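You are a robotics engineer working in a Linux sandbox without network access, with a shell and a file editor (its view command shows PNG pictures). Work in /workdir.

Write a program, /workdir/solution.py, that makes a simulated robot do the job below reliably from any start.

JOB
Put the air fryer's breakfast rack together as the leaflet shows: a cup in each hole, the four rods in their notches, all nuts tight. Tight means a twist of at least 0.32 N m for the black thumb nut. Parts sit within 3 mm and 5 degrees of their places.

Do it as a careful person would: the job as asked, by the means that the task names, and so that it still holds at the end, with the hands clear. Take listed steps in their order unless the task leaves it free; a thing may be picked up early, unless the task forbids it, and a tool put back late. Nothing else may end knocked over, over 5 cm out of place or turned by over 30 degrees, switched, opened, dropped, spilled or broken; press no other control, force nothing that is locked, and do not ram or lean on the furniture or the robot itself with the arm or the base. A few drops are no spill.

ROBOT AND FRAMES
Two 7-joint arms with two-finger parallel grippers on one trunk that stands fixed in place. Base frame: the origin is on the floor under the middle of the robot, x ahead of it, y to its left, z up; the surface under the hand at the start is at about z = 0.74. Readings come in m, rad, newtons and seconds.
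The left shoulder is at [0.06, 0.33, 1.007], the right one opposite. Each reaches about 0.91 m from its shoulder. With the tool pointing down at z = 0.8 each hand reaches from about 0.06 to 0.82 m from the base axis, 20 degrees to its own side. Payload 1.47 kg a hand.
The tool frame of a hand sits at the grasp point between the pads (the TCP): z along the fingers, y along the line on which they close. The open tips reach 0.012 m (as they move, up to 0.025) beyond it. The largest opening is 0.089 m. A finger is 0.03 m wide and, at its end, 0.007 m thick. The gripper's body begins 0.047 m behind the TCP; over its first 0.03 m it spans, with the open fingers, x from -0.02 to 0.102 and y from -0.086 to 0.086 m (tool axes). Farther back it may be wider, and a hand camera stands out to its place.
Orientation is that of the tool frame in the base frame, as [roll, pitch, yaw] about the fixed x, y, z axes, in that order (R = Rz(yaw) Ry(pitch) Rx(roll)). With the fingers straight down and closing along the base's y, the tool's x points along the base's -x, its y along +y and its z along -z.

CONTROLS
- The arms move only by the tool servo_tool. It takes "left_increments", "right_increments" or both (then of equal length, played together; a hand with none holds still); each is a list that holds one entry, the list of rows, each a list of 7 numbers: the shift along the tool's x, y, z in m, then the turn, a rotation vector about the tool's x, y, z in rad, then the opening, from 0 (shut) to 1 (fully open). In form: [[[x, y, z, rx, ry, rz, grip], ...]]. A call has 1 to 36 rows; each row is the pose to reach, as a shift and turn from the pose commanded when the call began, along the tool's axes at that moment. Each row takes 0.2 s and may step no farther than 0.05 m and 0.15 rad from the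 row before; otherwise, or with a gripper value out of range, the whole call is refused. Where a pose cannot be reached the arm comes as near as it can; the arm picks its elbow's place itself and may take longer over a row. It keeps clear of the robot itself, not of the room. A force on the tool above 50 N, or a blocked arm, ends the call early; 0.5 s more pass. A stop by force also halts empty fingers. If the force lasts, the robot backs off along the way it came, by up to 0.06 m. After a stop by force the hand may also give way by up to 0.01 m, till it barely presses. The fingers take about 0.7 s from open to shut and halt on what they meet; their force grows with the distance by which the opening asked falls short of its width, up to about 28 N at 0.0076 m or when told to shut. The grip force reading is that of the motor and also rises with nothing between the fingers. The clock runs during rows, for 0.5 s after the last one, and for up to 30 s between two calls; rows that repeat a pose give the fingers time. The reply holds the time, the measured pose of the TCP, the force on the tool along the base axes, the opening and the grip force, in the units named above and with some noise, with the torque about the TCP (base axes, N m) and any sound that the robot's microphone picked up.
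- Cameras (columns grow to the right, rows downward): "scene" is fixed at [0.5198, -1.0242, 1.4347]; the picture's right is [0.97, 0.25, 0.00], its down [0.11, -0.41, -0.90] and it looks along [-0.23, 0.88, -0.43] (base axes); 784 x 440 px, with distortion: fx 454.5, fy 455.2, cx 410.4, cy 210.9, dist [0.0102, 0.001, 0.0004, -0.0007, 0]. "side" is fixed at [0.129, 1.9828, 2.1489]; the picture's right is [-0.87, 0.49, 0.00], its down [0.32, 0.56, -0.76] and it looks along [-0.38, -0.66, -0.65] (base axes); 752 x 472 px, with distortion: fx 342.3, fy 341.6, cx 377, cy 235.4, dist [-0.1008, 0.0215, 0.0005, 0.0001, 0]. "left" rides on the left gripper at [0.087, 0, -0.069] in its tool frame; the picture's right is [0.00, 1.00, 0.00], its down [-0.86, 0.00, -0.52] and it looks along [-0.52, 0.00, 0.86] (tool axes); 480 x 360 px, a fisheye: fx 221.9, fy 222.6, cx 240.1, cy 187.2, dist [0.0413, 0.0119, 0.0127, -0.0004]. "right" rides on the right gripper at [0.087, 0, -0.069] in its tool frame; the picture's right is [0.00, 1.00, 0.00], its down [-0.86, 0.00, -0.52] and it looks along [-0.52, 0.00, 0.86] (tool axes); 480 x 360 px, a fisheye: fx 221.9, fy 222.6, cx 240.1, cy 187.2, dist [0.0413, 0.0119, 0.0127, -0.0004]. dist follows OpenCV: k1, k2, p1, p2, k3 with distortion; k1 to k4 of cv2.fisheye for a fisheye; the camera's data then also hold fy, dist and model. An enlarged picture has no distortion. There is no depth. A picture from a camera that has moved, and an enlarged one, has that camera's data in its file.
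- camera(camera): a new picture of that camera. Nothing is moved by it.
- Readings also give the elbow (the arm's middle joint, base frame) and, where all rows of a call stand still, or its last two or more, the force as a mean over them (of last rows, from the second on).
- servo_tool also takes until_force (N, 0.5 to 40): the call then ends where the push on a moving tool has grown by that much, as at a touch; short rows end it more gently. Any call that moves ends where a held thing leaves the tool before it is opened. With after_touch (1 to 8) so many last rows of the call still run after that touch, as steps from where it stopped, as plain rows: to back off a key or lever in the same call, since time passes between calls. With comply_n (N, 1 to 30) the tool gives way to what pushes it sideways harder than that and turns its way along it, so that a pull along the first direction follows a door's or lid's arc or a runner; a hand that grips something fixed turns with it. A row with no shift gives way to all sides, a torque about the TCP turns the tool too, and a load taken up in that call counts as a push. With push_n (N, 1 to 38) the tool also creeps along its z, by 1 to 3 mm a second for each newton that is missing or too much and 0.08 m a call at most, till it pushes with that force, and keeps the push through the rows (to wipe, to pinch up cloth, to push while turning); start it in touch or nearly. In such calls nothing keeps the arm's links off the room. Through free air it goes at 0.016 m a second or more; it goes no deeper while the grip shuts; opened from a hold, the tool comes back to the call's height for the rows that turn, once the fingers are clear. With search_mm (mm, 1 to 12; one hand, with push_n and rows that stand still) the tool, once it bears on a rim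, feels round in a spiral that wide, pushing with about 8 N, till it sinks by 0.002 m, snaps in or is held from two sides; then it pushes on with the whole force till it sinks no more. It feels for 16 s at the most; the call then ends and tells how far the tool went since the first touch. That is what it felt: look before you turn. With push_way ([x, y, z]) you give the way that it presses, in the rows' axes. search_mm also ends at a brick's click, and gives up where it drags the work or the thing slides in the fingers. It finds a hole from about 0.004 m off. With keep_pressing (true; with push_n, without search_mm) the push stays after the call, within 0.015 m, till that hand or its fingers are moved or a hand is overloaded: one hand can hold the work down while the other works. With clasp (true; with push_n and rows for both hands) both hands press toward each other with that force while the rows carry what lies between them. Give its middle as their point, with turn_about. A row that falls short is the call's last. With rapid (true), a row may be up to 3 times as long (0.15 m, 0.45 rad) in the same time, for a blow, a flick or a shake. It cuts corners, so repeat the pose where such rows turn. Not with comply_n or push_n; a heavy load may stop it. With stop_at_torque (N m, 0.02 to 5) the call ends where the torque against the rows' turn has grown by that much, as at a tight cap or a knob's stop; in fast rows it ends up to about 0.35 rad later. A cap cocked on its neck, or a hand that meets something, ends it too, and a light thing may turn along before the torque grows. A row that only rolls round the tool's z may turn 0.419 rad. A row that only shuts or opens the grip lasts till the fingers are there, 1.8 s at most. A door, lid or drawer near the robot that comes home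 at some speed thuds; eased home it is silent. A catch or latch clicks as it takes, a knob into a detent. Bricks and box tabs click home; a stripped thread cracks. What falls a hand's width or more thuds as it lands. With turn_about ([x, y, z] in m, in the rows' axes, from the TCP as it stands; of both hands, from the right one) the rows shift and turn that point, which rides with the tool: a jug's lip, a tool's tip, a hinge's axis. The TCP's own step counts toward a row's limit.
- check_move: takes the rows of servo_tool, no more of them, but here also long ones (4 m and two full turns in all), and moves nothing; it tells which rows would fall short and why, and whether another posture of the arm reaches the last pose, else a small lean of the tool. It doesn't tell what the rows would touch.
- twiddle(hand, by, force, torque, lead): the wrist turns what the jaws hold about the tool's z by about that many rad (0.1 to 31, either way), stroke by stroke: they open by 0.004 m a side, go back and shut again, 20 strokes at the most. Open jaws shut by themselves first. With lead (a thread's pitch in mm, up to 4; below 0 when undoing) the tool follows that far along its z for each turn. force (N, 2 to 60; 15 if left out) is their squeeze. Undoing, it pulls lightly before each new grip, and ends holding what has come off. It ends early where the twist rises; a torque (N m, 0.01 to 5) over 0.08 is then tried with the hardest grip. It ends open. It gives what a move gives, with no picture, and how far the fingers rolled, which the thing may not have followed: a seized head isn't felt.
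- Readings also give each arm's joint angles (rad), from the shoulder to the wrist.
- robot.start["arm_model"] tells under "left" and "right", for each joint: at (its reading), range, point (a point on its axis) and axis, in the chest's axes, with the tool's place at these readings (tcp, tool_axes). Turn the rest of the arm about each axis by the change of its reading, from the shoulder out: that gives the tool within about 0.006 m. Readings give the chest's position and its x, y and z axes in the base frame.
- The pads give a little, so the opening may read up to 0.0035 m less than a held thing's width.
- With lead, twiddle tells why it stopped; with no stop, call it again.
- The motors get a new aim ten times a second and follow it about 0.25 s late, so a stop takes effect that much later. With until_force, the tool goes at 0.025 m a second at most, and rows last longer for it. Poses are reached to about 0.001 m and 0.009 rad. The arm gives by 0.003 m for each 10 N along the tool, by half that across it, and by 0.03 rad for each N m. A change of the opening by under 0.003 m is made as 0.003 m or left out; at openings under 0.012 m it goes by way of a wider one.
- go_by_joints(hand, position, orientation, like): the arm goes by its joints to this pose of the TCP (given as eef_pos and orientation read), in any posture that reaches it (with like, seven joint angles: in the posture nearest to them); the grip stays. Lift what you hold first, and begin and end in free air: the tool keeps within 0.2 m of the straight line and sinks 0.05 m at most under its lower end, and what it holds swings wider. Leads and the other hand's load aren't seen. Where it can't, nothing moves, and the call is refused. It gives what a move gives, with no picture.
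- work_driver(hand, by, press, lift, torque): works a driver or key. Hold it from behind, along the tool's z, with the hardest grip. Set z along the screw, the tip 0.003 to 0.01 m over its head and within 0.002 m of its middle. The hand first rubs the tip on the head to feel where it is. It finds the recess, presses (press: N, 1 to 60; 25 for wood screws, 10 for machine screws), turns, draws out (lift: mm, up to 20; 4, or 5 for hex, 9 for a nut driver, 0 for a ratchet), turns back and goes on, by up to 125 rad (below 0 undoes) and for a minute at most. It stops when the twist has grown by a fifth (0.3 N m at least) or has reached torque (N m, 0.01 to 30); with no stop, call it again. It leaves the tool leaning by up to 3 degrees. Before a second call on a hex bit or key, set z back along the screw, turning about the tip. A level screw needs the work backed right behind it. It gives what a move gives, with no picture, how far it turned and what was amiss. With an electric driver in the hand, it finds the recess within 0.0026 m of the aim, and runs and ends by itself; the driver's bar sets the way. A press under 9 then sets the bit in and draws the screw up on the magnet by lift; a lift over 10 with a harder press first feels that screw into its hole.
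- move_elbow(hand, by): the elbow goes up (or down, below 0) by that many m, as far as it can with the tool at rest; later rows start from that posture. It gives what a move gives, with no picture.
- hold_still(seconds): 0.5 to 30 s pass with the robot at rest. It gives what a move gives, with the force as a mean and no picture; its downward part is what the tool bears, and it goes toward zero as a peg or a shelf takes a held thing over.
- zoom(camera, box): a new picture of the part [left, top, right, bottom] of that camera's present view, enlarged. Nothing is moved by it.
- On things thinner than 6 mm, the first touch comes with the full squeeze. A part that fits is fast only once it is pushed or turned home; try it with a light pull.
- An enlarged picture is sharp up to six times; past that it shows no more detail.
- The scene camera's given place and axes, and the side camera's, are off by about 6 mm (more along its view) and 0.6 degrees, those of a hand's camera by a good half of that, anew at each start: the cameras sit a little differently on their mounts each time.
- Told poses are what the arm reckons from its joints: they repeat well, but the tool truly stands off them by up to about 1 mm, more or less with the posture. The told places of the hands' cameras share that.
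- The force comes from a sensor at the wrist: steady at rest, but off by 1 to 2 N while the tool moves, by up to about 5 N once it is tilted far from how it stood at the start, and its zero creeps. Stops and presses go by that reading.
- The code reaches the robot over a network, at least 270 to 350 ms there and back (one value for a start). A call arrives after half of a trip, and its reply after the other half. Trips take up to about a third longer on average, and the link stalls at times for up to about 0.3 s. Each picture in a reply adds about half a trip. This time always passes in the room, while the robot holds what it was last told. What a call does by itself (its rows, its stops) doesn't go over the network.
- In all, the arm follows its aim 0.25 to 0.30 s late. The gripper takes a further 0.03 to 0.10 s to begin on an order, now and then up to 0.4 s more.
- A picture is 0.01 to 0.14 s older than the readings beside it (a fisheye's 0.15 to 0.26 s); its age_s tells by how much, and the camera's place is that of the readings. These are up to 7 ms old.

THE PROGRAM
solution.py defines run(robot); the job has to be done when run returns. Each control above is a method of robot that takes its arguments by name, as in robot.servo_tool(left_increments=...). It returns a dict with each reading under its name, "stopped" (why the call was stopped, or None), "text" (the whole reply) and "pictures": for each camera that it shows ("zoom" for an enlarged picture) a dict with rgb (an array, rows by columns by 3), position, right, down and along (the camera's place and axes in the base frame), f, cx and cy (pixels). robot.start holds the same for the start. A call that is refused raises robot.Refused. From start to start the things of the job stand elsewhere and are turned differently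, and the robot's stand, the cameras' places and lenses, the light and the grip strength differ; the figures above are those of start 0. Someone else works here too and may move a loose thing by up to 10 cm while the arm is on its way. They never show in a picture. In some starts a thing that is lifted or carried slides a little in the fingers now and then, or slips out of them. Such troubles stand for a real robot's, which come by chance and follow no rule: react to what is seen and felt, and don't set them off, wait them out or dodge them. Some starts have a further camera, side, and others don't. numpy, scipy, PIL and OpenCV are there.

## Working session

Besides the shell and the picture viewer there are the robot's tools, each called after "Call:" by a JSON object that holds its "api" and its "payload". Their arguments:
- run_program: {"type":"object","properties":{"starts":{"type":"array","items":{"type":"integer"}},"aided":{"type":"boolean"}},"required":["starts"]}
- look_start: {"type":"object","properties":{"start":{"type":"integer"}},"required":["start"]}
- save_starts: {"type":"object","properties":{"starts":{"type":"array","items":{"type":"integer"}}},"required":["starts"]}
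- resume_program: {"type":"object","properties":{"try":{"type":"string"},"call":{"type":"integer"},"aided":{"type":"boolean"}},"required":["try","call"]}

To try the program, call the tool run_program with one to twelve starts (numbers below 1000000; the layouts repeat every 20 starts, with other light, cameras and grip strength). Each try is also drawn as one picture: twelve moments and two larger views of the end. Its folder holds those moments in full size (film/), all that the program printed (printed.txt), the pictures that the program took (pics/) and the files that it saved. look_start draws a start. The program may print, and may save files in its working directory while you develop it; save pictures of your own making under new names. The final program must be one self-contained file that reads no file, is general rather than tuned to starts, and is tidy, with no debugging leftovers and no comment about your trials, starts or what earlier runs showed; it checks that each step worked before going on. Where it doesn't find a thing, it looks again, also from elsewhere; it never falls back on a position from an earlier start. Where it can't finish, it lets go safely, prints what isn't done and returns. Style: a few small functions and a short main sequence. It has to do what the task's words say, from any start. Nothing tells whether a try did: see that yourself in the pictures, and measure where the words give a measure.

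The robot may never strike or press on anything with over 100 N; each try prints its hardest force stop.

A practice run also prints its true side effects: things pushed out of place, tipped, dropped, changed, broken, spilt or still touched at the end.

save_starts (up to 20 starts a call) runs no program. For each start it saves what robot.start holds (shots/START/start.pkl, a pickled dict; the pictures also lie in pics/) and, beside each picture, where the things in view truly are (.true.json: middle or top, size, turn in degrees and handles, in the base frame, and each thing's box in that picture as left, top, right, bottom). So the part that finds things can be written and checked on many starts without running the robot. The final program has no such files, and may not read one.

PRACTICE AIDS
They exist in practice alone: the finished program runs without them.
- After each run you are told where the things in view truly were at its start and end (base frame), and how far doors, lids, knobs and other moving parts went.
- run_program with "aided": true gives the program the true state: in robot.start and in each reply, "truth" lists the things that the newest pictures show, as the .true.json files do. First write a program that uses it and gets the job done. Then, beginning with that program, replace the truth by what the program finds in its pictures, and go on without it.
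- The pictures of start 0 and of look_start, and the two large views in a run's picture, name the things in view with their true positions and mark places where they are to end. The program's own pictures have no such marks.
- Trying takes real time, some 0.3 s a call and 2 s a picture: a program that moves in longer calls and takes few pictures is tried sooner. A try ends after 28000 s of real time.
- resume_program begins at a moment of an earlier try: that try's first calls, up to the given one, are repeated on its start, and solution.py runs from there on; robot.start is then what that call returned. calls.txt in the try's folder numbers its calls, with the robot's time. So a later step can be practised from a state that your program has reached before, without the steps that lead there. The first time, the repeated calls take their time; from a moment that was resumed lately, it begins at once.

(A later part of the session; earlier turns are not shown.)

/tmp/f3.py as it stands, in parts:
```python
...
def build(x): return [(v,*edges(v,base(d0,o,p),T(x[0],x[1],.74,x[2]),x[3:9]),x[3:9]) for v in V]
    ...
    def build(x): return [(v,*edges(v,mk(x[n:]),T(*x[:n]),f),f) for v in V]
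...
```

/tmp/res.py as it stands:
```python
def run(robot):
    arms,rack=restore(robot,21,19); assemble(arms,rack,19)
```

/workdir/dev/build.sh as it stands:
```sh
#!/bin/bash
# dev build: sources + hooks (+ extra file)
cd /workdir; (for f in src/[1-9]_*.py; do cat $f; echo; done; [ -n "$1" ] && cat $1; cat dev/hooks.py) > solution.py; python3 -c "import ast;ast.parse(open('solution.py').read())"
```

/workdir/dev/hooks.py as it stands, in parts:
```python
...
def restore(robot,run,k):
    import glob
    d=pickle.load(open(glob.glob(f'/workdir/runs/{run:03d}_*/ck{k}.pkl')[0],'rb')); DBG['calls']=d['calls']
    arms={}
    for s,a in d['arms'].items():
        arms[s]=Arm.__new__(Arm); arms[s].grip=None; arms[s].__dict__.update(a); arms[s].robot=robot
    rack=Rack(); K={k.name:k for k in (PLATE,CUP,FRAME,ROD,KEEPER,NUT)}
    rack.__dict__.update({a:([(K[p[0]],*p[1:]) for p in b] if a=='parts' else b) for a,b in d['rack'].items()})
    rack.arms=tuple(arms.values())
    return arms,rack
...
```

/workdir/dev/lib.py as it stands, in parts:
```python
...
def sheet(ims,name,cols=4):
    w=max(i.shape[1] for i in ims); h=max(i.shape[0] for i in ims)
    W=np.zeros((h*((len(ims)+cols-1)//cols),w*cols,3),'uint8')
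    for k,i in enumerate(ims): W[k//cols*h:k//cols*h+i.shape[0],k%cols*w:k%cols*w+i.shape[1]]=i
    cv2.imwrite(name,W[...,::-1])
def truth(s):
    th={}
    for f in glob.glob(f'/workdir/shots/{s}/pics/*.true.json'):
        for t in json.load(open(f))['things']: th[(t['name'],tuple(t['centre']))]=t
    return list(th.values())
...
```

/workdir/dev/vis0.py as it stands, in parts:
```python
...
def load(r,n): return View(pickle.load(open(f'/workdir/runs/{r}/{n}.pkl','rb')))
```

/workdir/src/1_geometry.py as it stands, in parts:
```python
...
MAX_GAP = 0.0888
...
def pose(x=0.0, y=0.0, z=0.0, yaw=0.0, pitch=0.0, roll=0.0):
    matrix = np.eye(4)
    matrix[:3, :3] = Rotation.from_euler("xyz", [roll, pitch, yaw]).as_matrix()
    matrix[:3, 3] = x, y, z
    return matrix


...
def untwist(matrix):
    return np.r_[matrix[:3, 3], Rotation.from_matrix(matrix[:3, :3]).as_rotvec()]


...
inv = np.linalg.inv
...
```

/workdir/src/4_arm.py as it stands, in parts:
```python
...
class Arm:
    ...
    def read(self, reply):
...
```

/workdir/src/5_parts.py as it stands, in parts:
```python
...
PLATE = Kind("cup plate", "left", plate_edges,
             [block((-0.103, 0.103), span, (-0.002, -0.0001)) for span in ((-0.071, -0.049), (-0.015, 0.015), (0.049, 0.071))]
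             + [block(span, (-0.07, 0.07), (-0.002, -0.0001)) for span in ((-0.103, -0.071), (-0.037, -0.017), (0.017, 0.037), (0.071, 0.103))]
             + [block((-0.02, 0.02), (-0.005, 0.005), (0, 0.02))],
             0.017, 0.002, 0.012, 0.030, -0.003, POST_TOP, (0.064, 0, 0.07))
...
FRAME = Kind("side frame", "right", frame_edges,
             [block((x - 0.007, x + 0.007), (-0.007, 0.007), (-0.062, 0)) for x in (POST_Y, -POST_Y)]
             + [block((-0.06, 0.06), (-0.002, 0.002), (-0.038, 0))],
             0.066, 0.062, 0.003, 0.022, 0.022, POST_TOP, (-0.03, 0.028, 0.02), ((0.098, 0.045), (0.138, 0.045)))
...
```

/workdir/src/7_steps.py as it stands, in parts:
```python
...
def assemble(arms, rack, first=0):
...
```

View /workdir/start0/pics/000_scene.png

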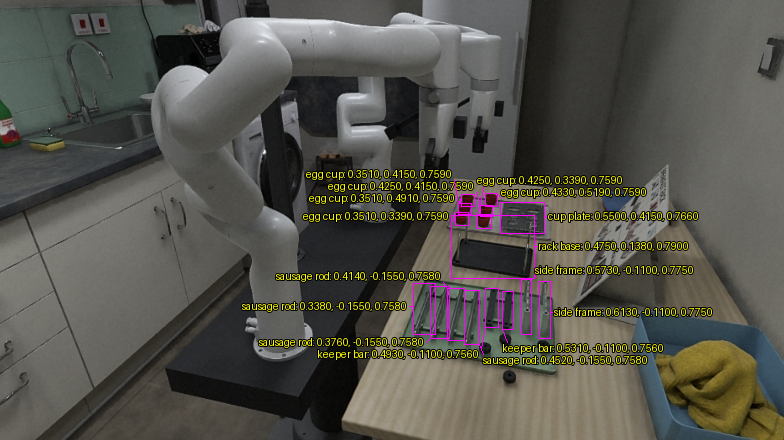

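```bash
cd /workdir && python3 - <<'E'
s=open('dev/hooks.py').read()
s=s.replace("glob.glob(f'/workdir/runs/{run:03d}_*/ck{k}.pkl')[0]","glob.glob(f'/workdir/runs/{run}*/ck{k}.pkl')[0]")
open('dev/hooks.py','w').write(s)
E
cat > dev/res.sh <<'E'
#!/bin/bash
# res.sh RUNDIR STEP [extra]: build for a resume; prints the call number
cd /workdir; (echo "def run(robot):"; echo "    arms,rack=restore(robot,'$1',$2); assemble(arms,rack,$2)"; [ -n "$3" ] && cat $3) > /tmp/res.py; dev/build.sh /tmp/res.py
python3 -c "
import pickle,glob
f=glob.glob('/workdir/runs/$1*/ck$2.pkl')[0]; print(f.split('/')[3],pickle.load(open(f,'rb'))['calls'])"
E
cat > dev/x_search.py <<'E'
def run(robot):
    arms,rack=restore(robot,'026_start3',7); arm=arms['right']; kind=FRAME
    arm.read(robot.start); arm.aim=arm.pose.copy(); arm.opening=max(0,kind.width-kind.pinch); start=arm.pose.copy()
    r=robot.servo_tool(**{arm.side+'_increments':[[[0,0,0,0,0,0,arm.opening/MAX_GAP]]*3]},push_n=6,search_mm=2)
    arm.read(r); print(r['text'][-900:]); print(untwist(inv(start)@arm.pose)*1e3,arm.force,arm.torque)
E
dev/build.sh dev/x_search.py; sed -n 286,292p runs/026_start3/calls.txt | cut -c1-200
```

```text
286 422.8 s zoom
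287 425.0 s servo_tool
288 426.4 s servo_tool
289 427.9 s servo_tool
290 430.2 s servo_tool
291 431.8 s servo_tool
292 432.1 s camera
```

Call:
{"api": "resume_program", "payload": {"try": "026_start3", "call": 290}}

```text
start 3: the program ran to its end; ended at 437 s after 1 calls; force stops 0; side effects: fr frame1 is still touched; picture: runs/027_start3/film.png
truly, at the start (base frame, m): rack base middle [0.41, 0.17, 0.79], turned -177.0 degrees; cup plate middle [0.5, 0.465, 0.766], turned -90.0 degrees; egg cup middle [0.37, 0.549, 0.759], turned 61.0 degrees; egg cup middle [0.375, 0.465, 0.759], turned -90.0 degrees; egg cup middle [0.375, 0.389, 0.759], turned -90.0 degrees; egg cup middle [0.301, 0.541, 0.759], turned -90.0 degrees; egg cup middle [0.301, 0.465, 0.759], turned -90.0 degrees; egg cup middle [0.301, 0.389, 0.759], turned -90.0 degrees; side frame middle [0.563, -0.06, 0.775], turned -90.0 degrees; keeper bar middle [0.481, -0.06, 0.756], turned -90.0 degrees; side frame middle [0.523, -0.06, 0.775], turned -90.0 degrees; keeper bar middle [0.443, -0.06, 0.756], turned -90.0 degrees; sausage rod middle [0.402, -0.105, 0.758], turned 0.0 degrees; sausage rod middle [0.364, -0.105, 0.758], turned 0.0 degrees; sausage rod middle [0.326, -0.105, 0.758], turned 0.0 degrees; sausage rod middle [0.288, -0.105, 0.758], turned 0.0 degrees
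truly, at the end (base frame, m): rack base middle [0.361, 0.146, 0.79], turned 179.0 degrees; cup plate middle [0.36, 0.145, 0.769], turned 179.0 degrees; egg cup middle [0.361, 0.176, 0.759], turned -65.0 degrees; egg cup middle [0.414, 0.112, 0.759], turned 67.0 degrees; egg cup middle [0.307, 0.177, 0.759], turned -102.0 degrees; egg cup middle [0.361, 0.112, 0.759], turned 138.0 degrees; egg cup middle [0.414, 0.176, 0.759], turned 65.0 degrees; egg cup middle [0.307, 0.114, 0.759], turned -105.0 degrees; side frame middle [0.563, -0.06, 0.775], turned -90.0 degrees; keeper bar middle [0.481, -0.06, 0.756], turned -90.0 degrees; side frame middle [0.454, 0.146, 0.792], turned -91.0 degrees; keeper bar middle [0.443, -0.06, 0.756], turned -90.0 degrees; sausage rod middle [0.402, -0.105, 0.758], turned 0.0 degrees; sausage rod middle [0.364, -0.105, 0.758], turned 0.0 degrees; sausage rod middle [0.326, -0.105, 0.758], turned 0.0 degrees; sausage rod middle [0.288, -0.105, 0.758], turned 0.0 degrees
rque: [0.09, -0.01, -0.01]
left_finger_gap: 0.0885
left_gripper_force: 0.0
left_joint angles: [-0.44, -0.489, -0.019, 2.349, -0.01, 1.279, -0.456]
left_elbow: [-0.023, 0.2922, 1.29]
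right_eef_pos: [0.454, 0.1452, 0.8227]
right_orientation: [-3.141, -0.012, 1.56]
right_ft_force: [-0.2, -0.5, 1.0]
right_mean force: [-0.92, -0.37, 1.24]
right_ft_torque: [0.09, -0.03, 0.0]
right_finger_gap: 0.0027
right_gripper_force: 25.3
right_joint angles: [0.834, 0.642, 0.052, 1.566, -0.028, 0.925, -0.668]
right_elbow: [0.2039, -0.167, 1.2101]
right joints allow a turn about the tool's z of: [4.189, -2.793]
the right tool went since the first touch: [-0.0004, -0.0015, -0.0645]
chest position: [-0.0002, 0.0001, 1.0069]
chest axes: [[1.0, 0.0, 0.0], [0.0, 1.0, 0.0], [0.0, 0.0, 1.0]]
stopped in row 3 (right hand): it sank and bears again, or is held from two sides; the commanded pose is now the measured one
[ -0.02  -0.04 -64.8   -3.   -21.    -1.96] [-0.2 -0.5  1. ] [ 0.09 -0.03  0.  ]
real 198
```

```bash
cd /workdir && cat > dev/x_search.py <<'E'
def run(robot):
    arms,rack=restore(robot,'026_start0',0); arm=arms['left']; kind=PLATE
    arm.read(robot.start); arm.aim=arm.pose.copy(); arm.opening=max(0,kind.width-kind.pinch); start=arm.pose.copy()
    r=robot.servo_tool(**{arm.side+'_increments':[[[0,0,0,0,0,0,arm.opening/MAX_GAP]]*3]},push_n=4,search_mm=2)
    arm.read(r); print(r['stopped'],{k:v for k,v in r.items() if 'went' in k}); print(untwist(inv(start)@arm.pose)*1e3,arm.force,arm.torque)
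E
dev/build.sh dev/x_search.py
```

```text
(no output)
```

Call:
{"api": "resume_program", "payload": {"try": "026_start0", "call": 51}}

```text
start 0: the program ran to its end; ended at 119 s after 1 calls; force stops 0; side effects: fr plate is still touched; picture: runs/028_start0/film.png
truly, at the start (base frame, m): rack base middle [0.475, 0.138, 0.79], turned 177.0 degrees; cup plate middle [0.55, 0.415, 0.766], turned -90.0 degrees; egg cup middle [0.433, 0.519, 0.759], turned -143.0 degrees; egg cup middle [0.425, 0.415, 0.759], turned -90.0 degrees; egg cup middle [0.425, 0.339, 0.759], turned -90.0 degrees; egg cup middle [0.351, 0.491, 0.759], turned -90.0 degrees; egg cup middle [0.351, 0.415, 0.759], turned -90.0 degrees; egg cup middle [0.351, 0.339, 0.759], turned -90.0 degrees; side frame middle [0.613, -0.11, 0.775], turned -90.0 degrees; keeper bar middle [0.531, -0.11, 0.756], turned -90.0 degrees; side frame middle [0.573, -0.11, 0.775], turned -90.0 degrees; keeper bar middle [0.493, -0.11, 0.756], turned -90.0 degrees; sausage rod middle [0.452, -0.155, 0.758], turned 0.0 degrees; sausage rod middle [0.414, -0.155, 0.758], turned 0.0 degrees; sausage rod middle [0.376, -0.155, 0.758], turned 0.0 degrees; sausage rod middle [0.338, -0.155, 0.758], turned 0.0 degrees
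truly, at the end (base frame, m): rack base middle [0.477, 0.137, 0.79], turned 177.0 degrees; cup plate middle [0.476, 0.136, 0.769], turned 177.0 degrees; egg cup middle [0.433, 0.519, 0.759], turned -143.0 degrees; egg cup middle [0.425, 0.415, 0.759], turned -90.0 degrees; egg cup middle [0.425, 0.339, 0.759], turned -90.0 degrees; egg cup middle [0.351, 0.491, 0.759], turned -90.0 degrees; egg cup middle [0.351, 0.415, 0.759], turned -90.0 degrees; egg cup middle [0.351, 0.339, 0.759], turned -90.0 degrees; side frame middle [0.613, -0.11, 0.775], turned -90.0 degrees; keeper bar middle [0.531, -0.11, 0.756], turned -90.0 degrees; side frame middle [0.573, -0.11, 0.775], turned -90.0 degrees; keeper bar middle [0.493, -0.11, 0.756], turned -90.0 degrees; sausage rod middle [0.452, -0.155, 0.758], turned 0.0 degrees; sausage rod middle [0.414, -0.155, 0.758], turned 0.0 degrees; sausage rod middle [0.376, -0.155, 0.758], turned 0.0 degrees; sausage rod middle [0.338, -0.155, 0.758], turned 0.0 degrees
None {'the left tool went since the first touch': [0.0004, -0.0012, -0.0007]}
[  0.59  -1.53 -69.3    3.    -1.    -0.  ] [ 0.6  0.7 -0.8] [-0.09 -0.07  0.05]
real 50
```

```bash
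cd /workdir && grep -n -A60 "step 9" runs/026_start0/log.txt | grep -v jaws | cut -c1-200 | head -70; grep -A14 "step 19" runs/026_start5/log.txt | cut -c1-260; python3 - <<'E'
exec(open('/workdir/dev/lib.py').read())
for s in range(20):
    t=truth(s); b=[x for x in t if x['name']=='rack base']
    print(s,[(x['centre'],x.get('yaw_deg',x.get('turn'))) for x in b][:1], [x['centre'][:2] for x in t if 'nut' in x['name']])
E
```

```text
138:[375 595s f112] === step 9 real 330
139-[379 600s f113] sausage rod seen at [ 452.21 -154.81  755.09] 89.9 0.93
142-[384 609s f113] gripped 0.0116 19.7 [-0.7 -0.4  0. ] [ 0.35 -0.26  0.27  1.59  3.    0.06]
143-[390 617s f114] grip [-0.72  0.58 -0.6  -1.59  3.22 -1.64] 0.81 0.0116
144-[391 617s f115] rack [ 0.03 -1.01 -0.56 -0.    0.    0.68] 0.61
145-[395 626s f115] over [ 0.7   0.12  0.15 -0.    1.22 -2.86] [-0.3  0.2 -0.4]
146-[396 628s f115] down [-0.02 -0.17 -2.94  0.01  1.22 -2.86] [-0.3  0.   0. ] [ 0.   -0.01  0.  ] False
148-[404 637s f116] sausage rod seated [-0.11 -0.65 -0.04  0.    3.5  -2.28] 0.88
149-[404 637s f116] === step 10 real 354
150-[408 643s f117] sausage rod seen at [ 414.11 -154.67  754.94] 89.9 0.94
153-[413 652s f117] gripped 0.0116 19.3 [0.  0.1 0. ] [ 0.37  0.04  0.31 -3.59 -0.    0.66]
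154-[419 660s f118] grip [-0.71  0.82  0.5   3.59 -4.6  -0.28] 0.76 0.0116
155-[420 660s f119] rack [ 0.09  0.13  0.02 -0.    0.   -0.29] 0.6
156-[422 666s f119] over [ 0.26 -0.21  0.45  2.   -2.6   0.79] [-0.7 -0.1  0. ]
157-[423 668s f119] down [ 0.25  0.13 -1.95  2.   -4.6   0.8 ] [-0.4  0.   1.4] [-0.01 -0.11 -0.02] False
159-[431 676s f120] sausage rod seated [ 0.38  0.29 -2.17 -0.   -3.36  1.96] 0.84
160-[431 676s f120] === step 11 real 377
161-[435 682s f121] sausage rod seen at [ 376.03 -154.83  755.1 ] 89.9 0.96
164-[440 692s f121] gripped 0.0116 21.4 [-0.4  0.3  0.3] [ 0.13  0.22  0.25 -0.59 -0.    1.21]
165-[446 700s f122] grip [-0.35  0.85 -0.19  0.59  1.24 -2.16] 0.72 0.0116
166-[447 700s f123] rack [-0.16 -0.08 -0.23  0.    0.    0.2 ] 0.5
167-[447 700s f123] TROUBLE the rack isn't where it was
168-[456 714s f127] grip [-0.98  1.13 -0.43  0.59 -0.74 -0.75] 0.73 0.0116
169-[457 714s f128] rack [ 0.97 -0.15  0.03  0.   -0.    3.41] 0.16
170-[457 714s f128] TROUBLE the rack isn't where it was
171-[469 732s f135] grip [-0.39  0.86 -0.03  0.59 -1.92 -0.16] 0.78 0.0116
172-[470 732s f136] rack [-1.15  3.26 -0.31  0.    0.   -0.74] 0.63
173-[472 737s f136] over [-0.07 -0.21  0.03 -3.01  0.08  2.67] [-0.2  0.1 -0.4]
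174-[473 739s f136] down [ 0.27  0.62  9.43 -3.   -1.92  2.68] [-0.3  0.   0.2] [-0.03 -0.07  0.  ] True
175-[473 739s f136] TROUBLE the sausage rod didn't go home
176-[479 746s f137] grip [-0.76  0.66  0.12  0.59 -3.18 -0.93] 0.79 0.0116
177-[480 746s f138] rack [-0.17 -0.1  -0.09  0.   -0.   -0.42] 0.59
178-[484 755s f138] over [-0.11  0.68 -0.12 -3.    0.82  0.32] [-0.4  0.3 -0.6]
179-[485 756s f138] down [-0.08  0.96  9.68 -1.   -1.18  0.32] [0.  0.  0.1] [-0.02  0.   -0.01] True
180-[485 756s f138] TROUBLE the sausage rod didn't go home
181-[485 756s f138] TROUBLE the sausage rod didn't go home
[633 1416s f179] === step 19 real 912
[641 1429s f180] nut [   0.6    -2.31   -0.03   -0.      0.   -162.74] 0.9815
[645 1436s f180] jaws 0.017 0.0259 22.2
[646 1438s f180] jaws 0.017 0.0259 22.1
[646 1438s f180] gripped 0.0259 22.1 [-2.8  1.3  1. ] [-0.1   0.56  0.43  3.6  -1.99  3.3 ]
[649 1445s f181] nut [-1.25 -1.1  -0.09  0.   -0.   12.42] 0.9722
[653 1452s f181] jaws 0.017 0.0259 27.5
[654 1454s f181] jaws 0.017 0.0259 27.2
[654 1454s f181] gripped 0.0259 27.2 [ 0.3 -0.1  0.6] [ 0.2   0.16  0.09  1.59  2.   -0.39]
[655 1455s f181] jaws 0.04 0.04 0.1
[657 1458s f181] jaws 0 0.0256 28.2
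[658 1460s f181] jaws 0 0.0256 27.8
[681 1491s f181] twists [0.13 0.14 0.12 0.15 0.26 0.19 0.23 0.25 0.3  0.16 0.2  0.28 0.17 0.08 0.15 0.35 0.25 0.34 0.26 0.46 0.41 0.49 0.53] 0.415 [ 1.3 -2.4  0.2] 0.024
[683 1493s f181] jaws 0.04 0.04 0.0
[685 1496s f181] jaws 0 0.0259 27.8
0 [([0.475, 0.138, 0.79], None)] []
1 [([0.551, 0.073, 0.79], None)] []
2 [([0.394, 0.074, 0.79], None)] []
3 [([0.41, 0.17, 0.79], None)] []
4 [([0.443, 0.088, 0.79], None)] []
5 [([0.396, 0.132, 0.79], None)] []
6 [([0.546, 0.166, 0.79], None)] []
7 [([0.507, 0.011, 0.79], None)] []
8 [([0.445, 0.074, 0.79], None)] []
9 [([0.468, 0.081, 0.79], None)] []
10 [([0.537, 0.069, 0.79], None)] []
11 [([0.491, 0.133, 0.79], None)] []
12 [([0.404, 0.012, 0.79], None)] []
13 [([0.496, 0.08, 0.79], None)] []
14 [([0.463, 0.142, 0.79], None)] []
15 [([0.476, 0.041, 0.79], None)] []
16 [([0.498, 0.097, 0.79], None)] []
17 [([0.596, -0.022, 0.79], None)] []
18 [([0.484, 0.051, 0.79], None)] []
19 [([0.505, 0.107, 0.79], None)] []
```

```bash
cd /workdir && python3 - <<'E'
exec(open('/workdir/dev/lib.py').read())
ims=[cv2.imread(f'runs/{r}/fits/{n:03d}_0.jpg')[...,::-1] for r,n in (('026_start0',123),('026_start0',128),('026_start0',136),('026_start5',118),('026_start5',122),('026_start5',142))]
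sheet(ims,'/tmp/a.png',3)
E
```

```text
(no output)
```

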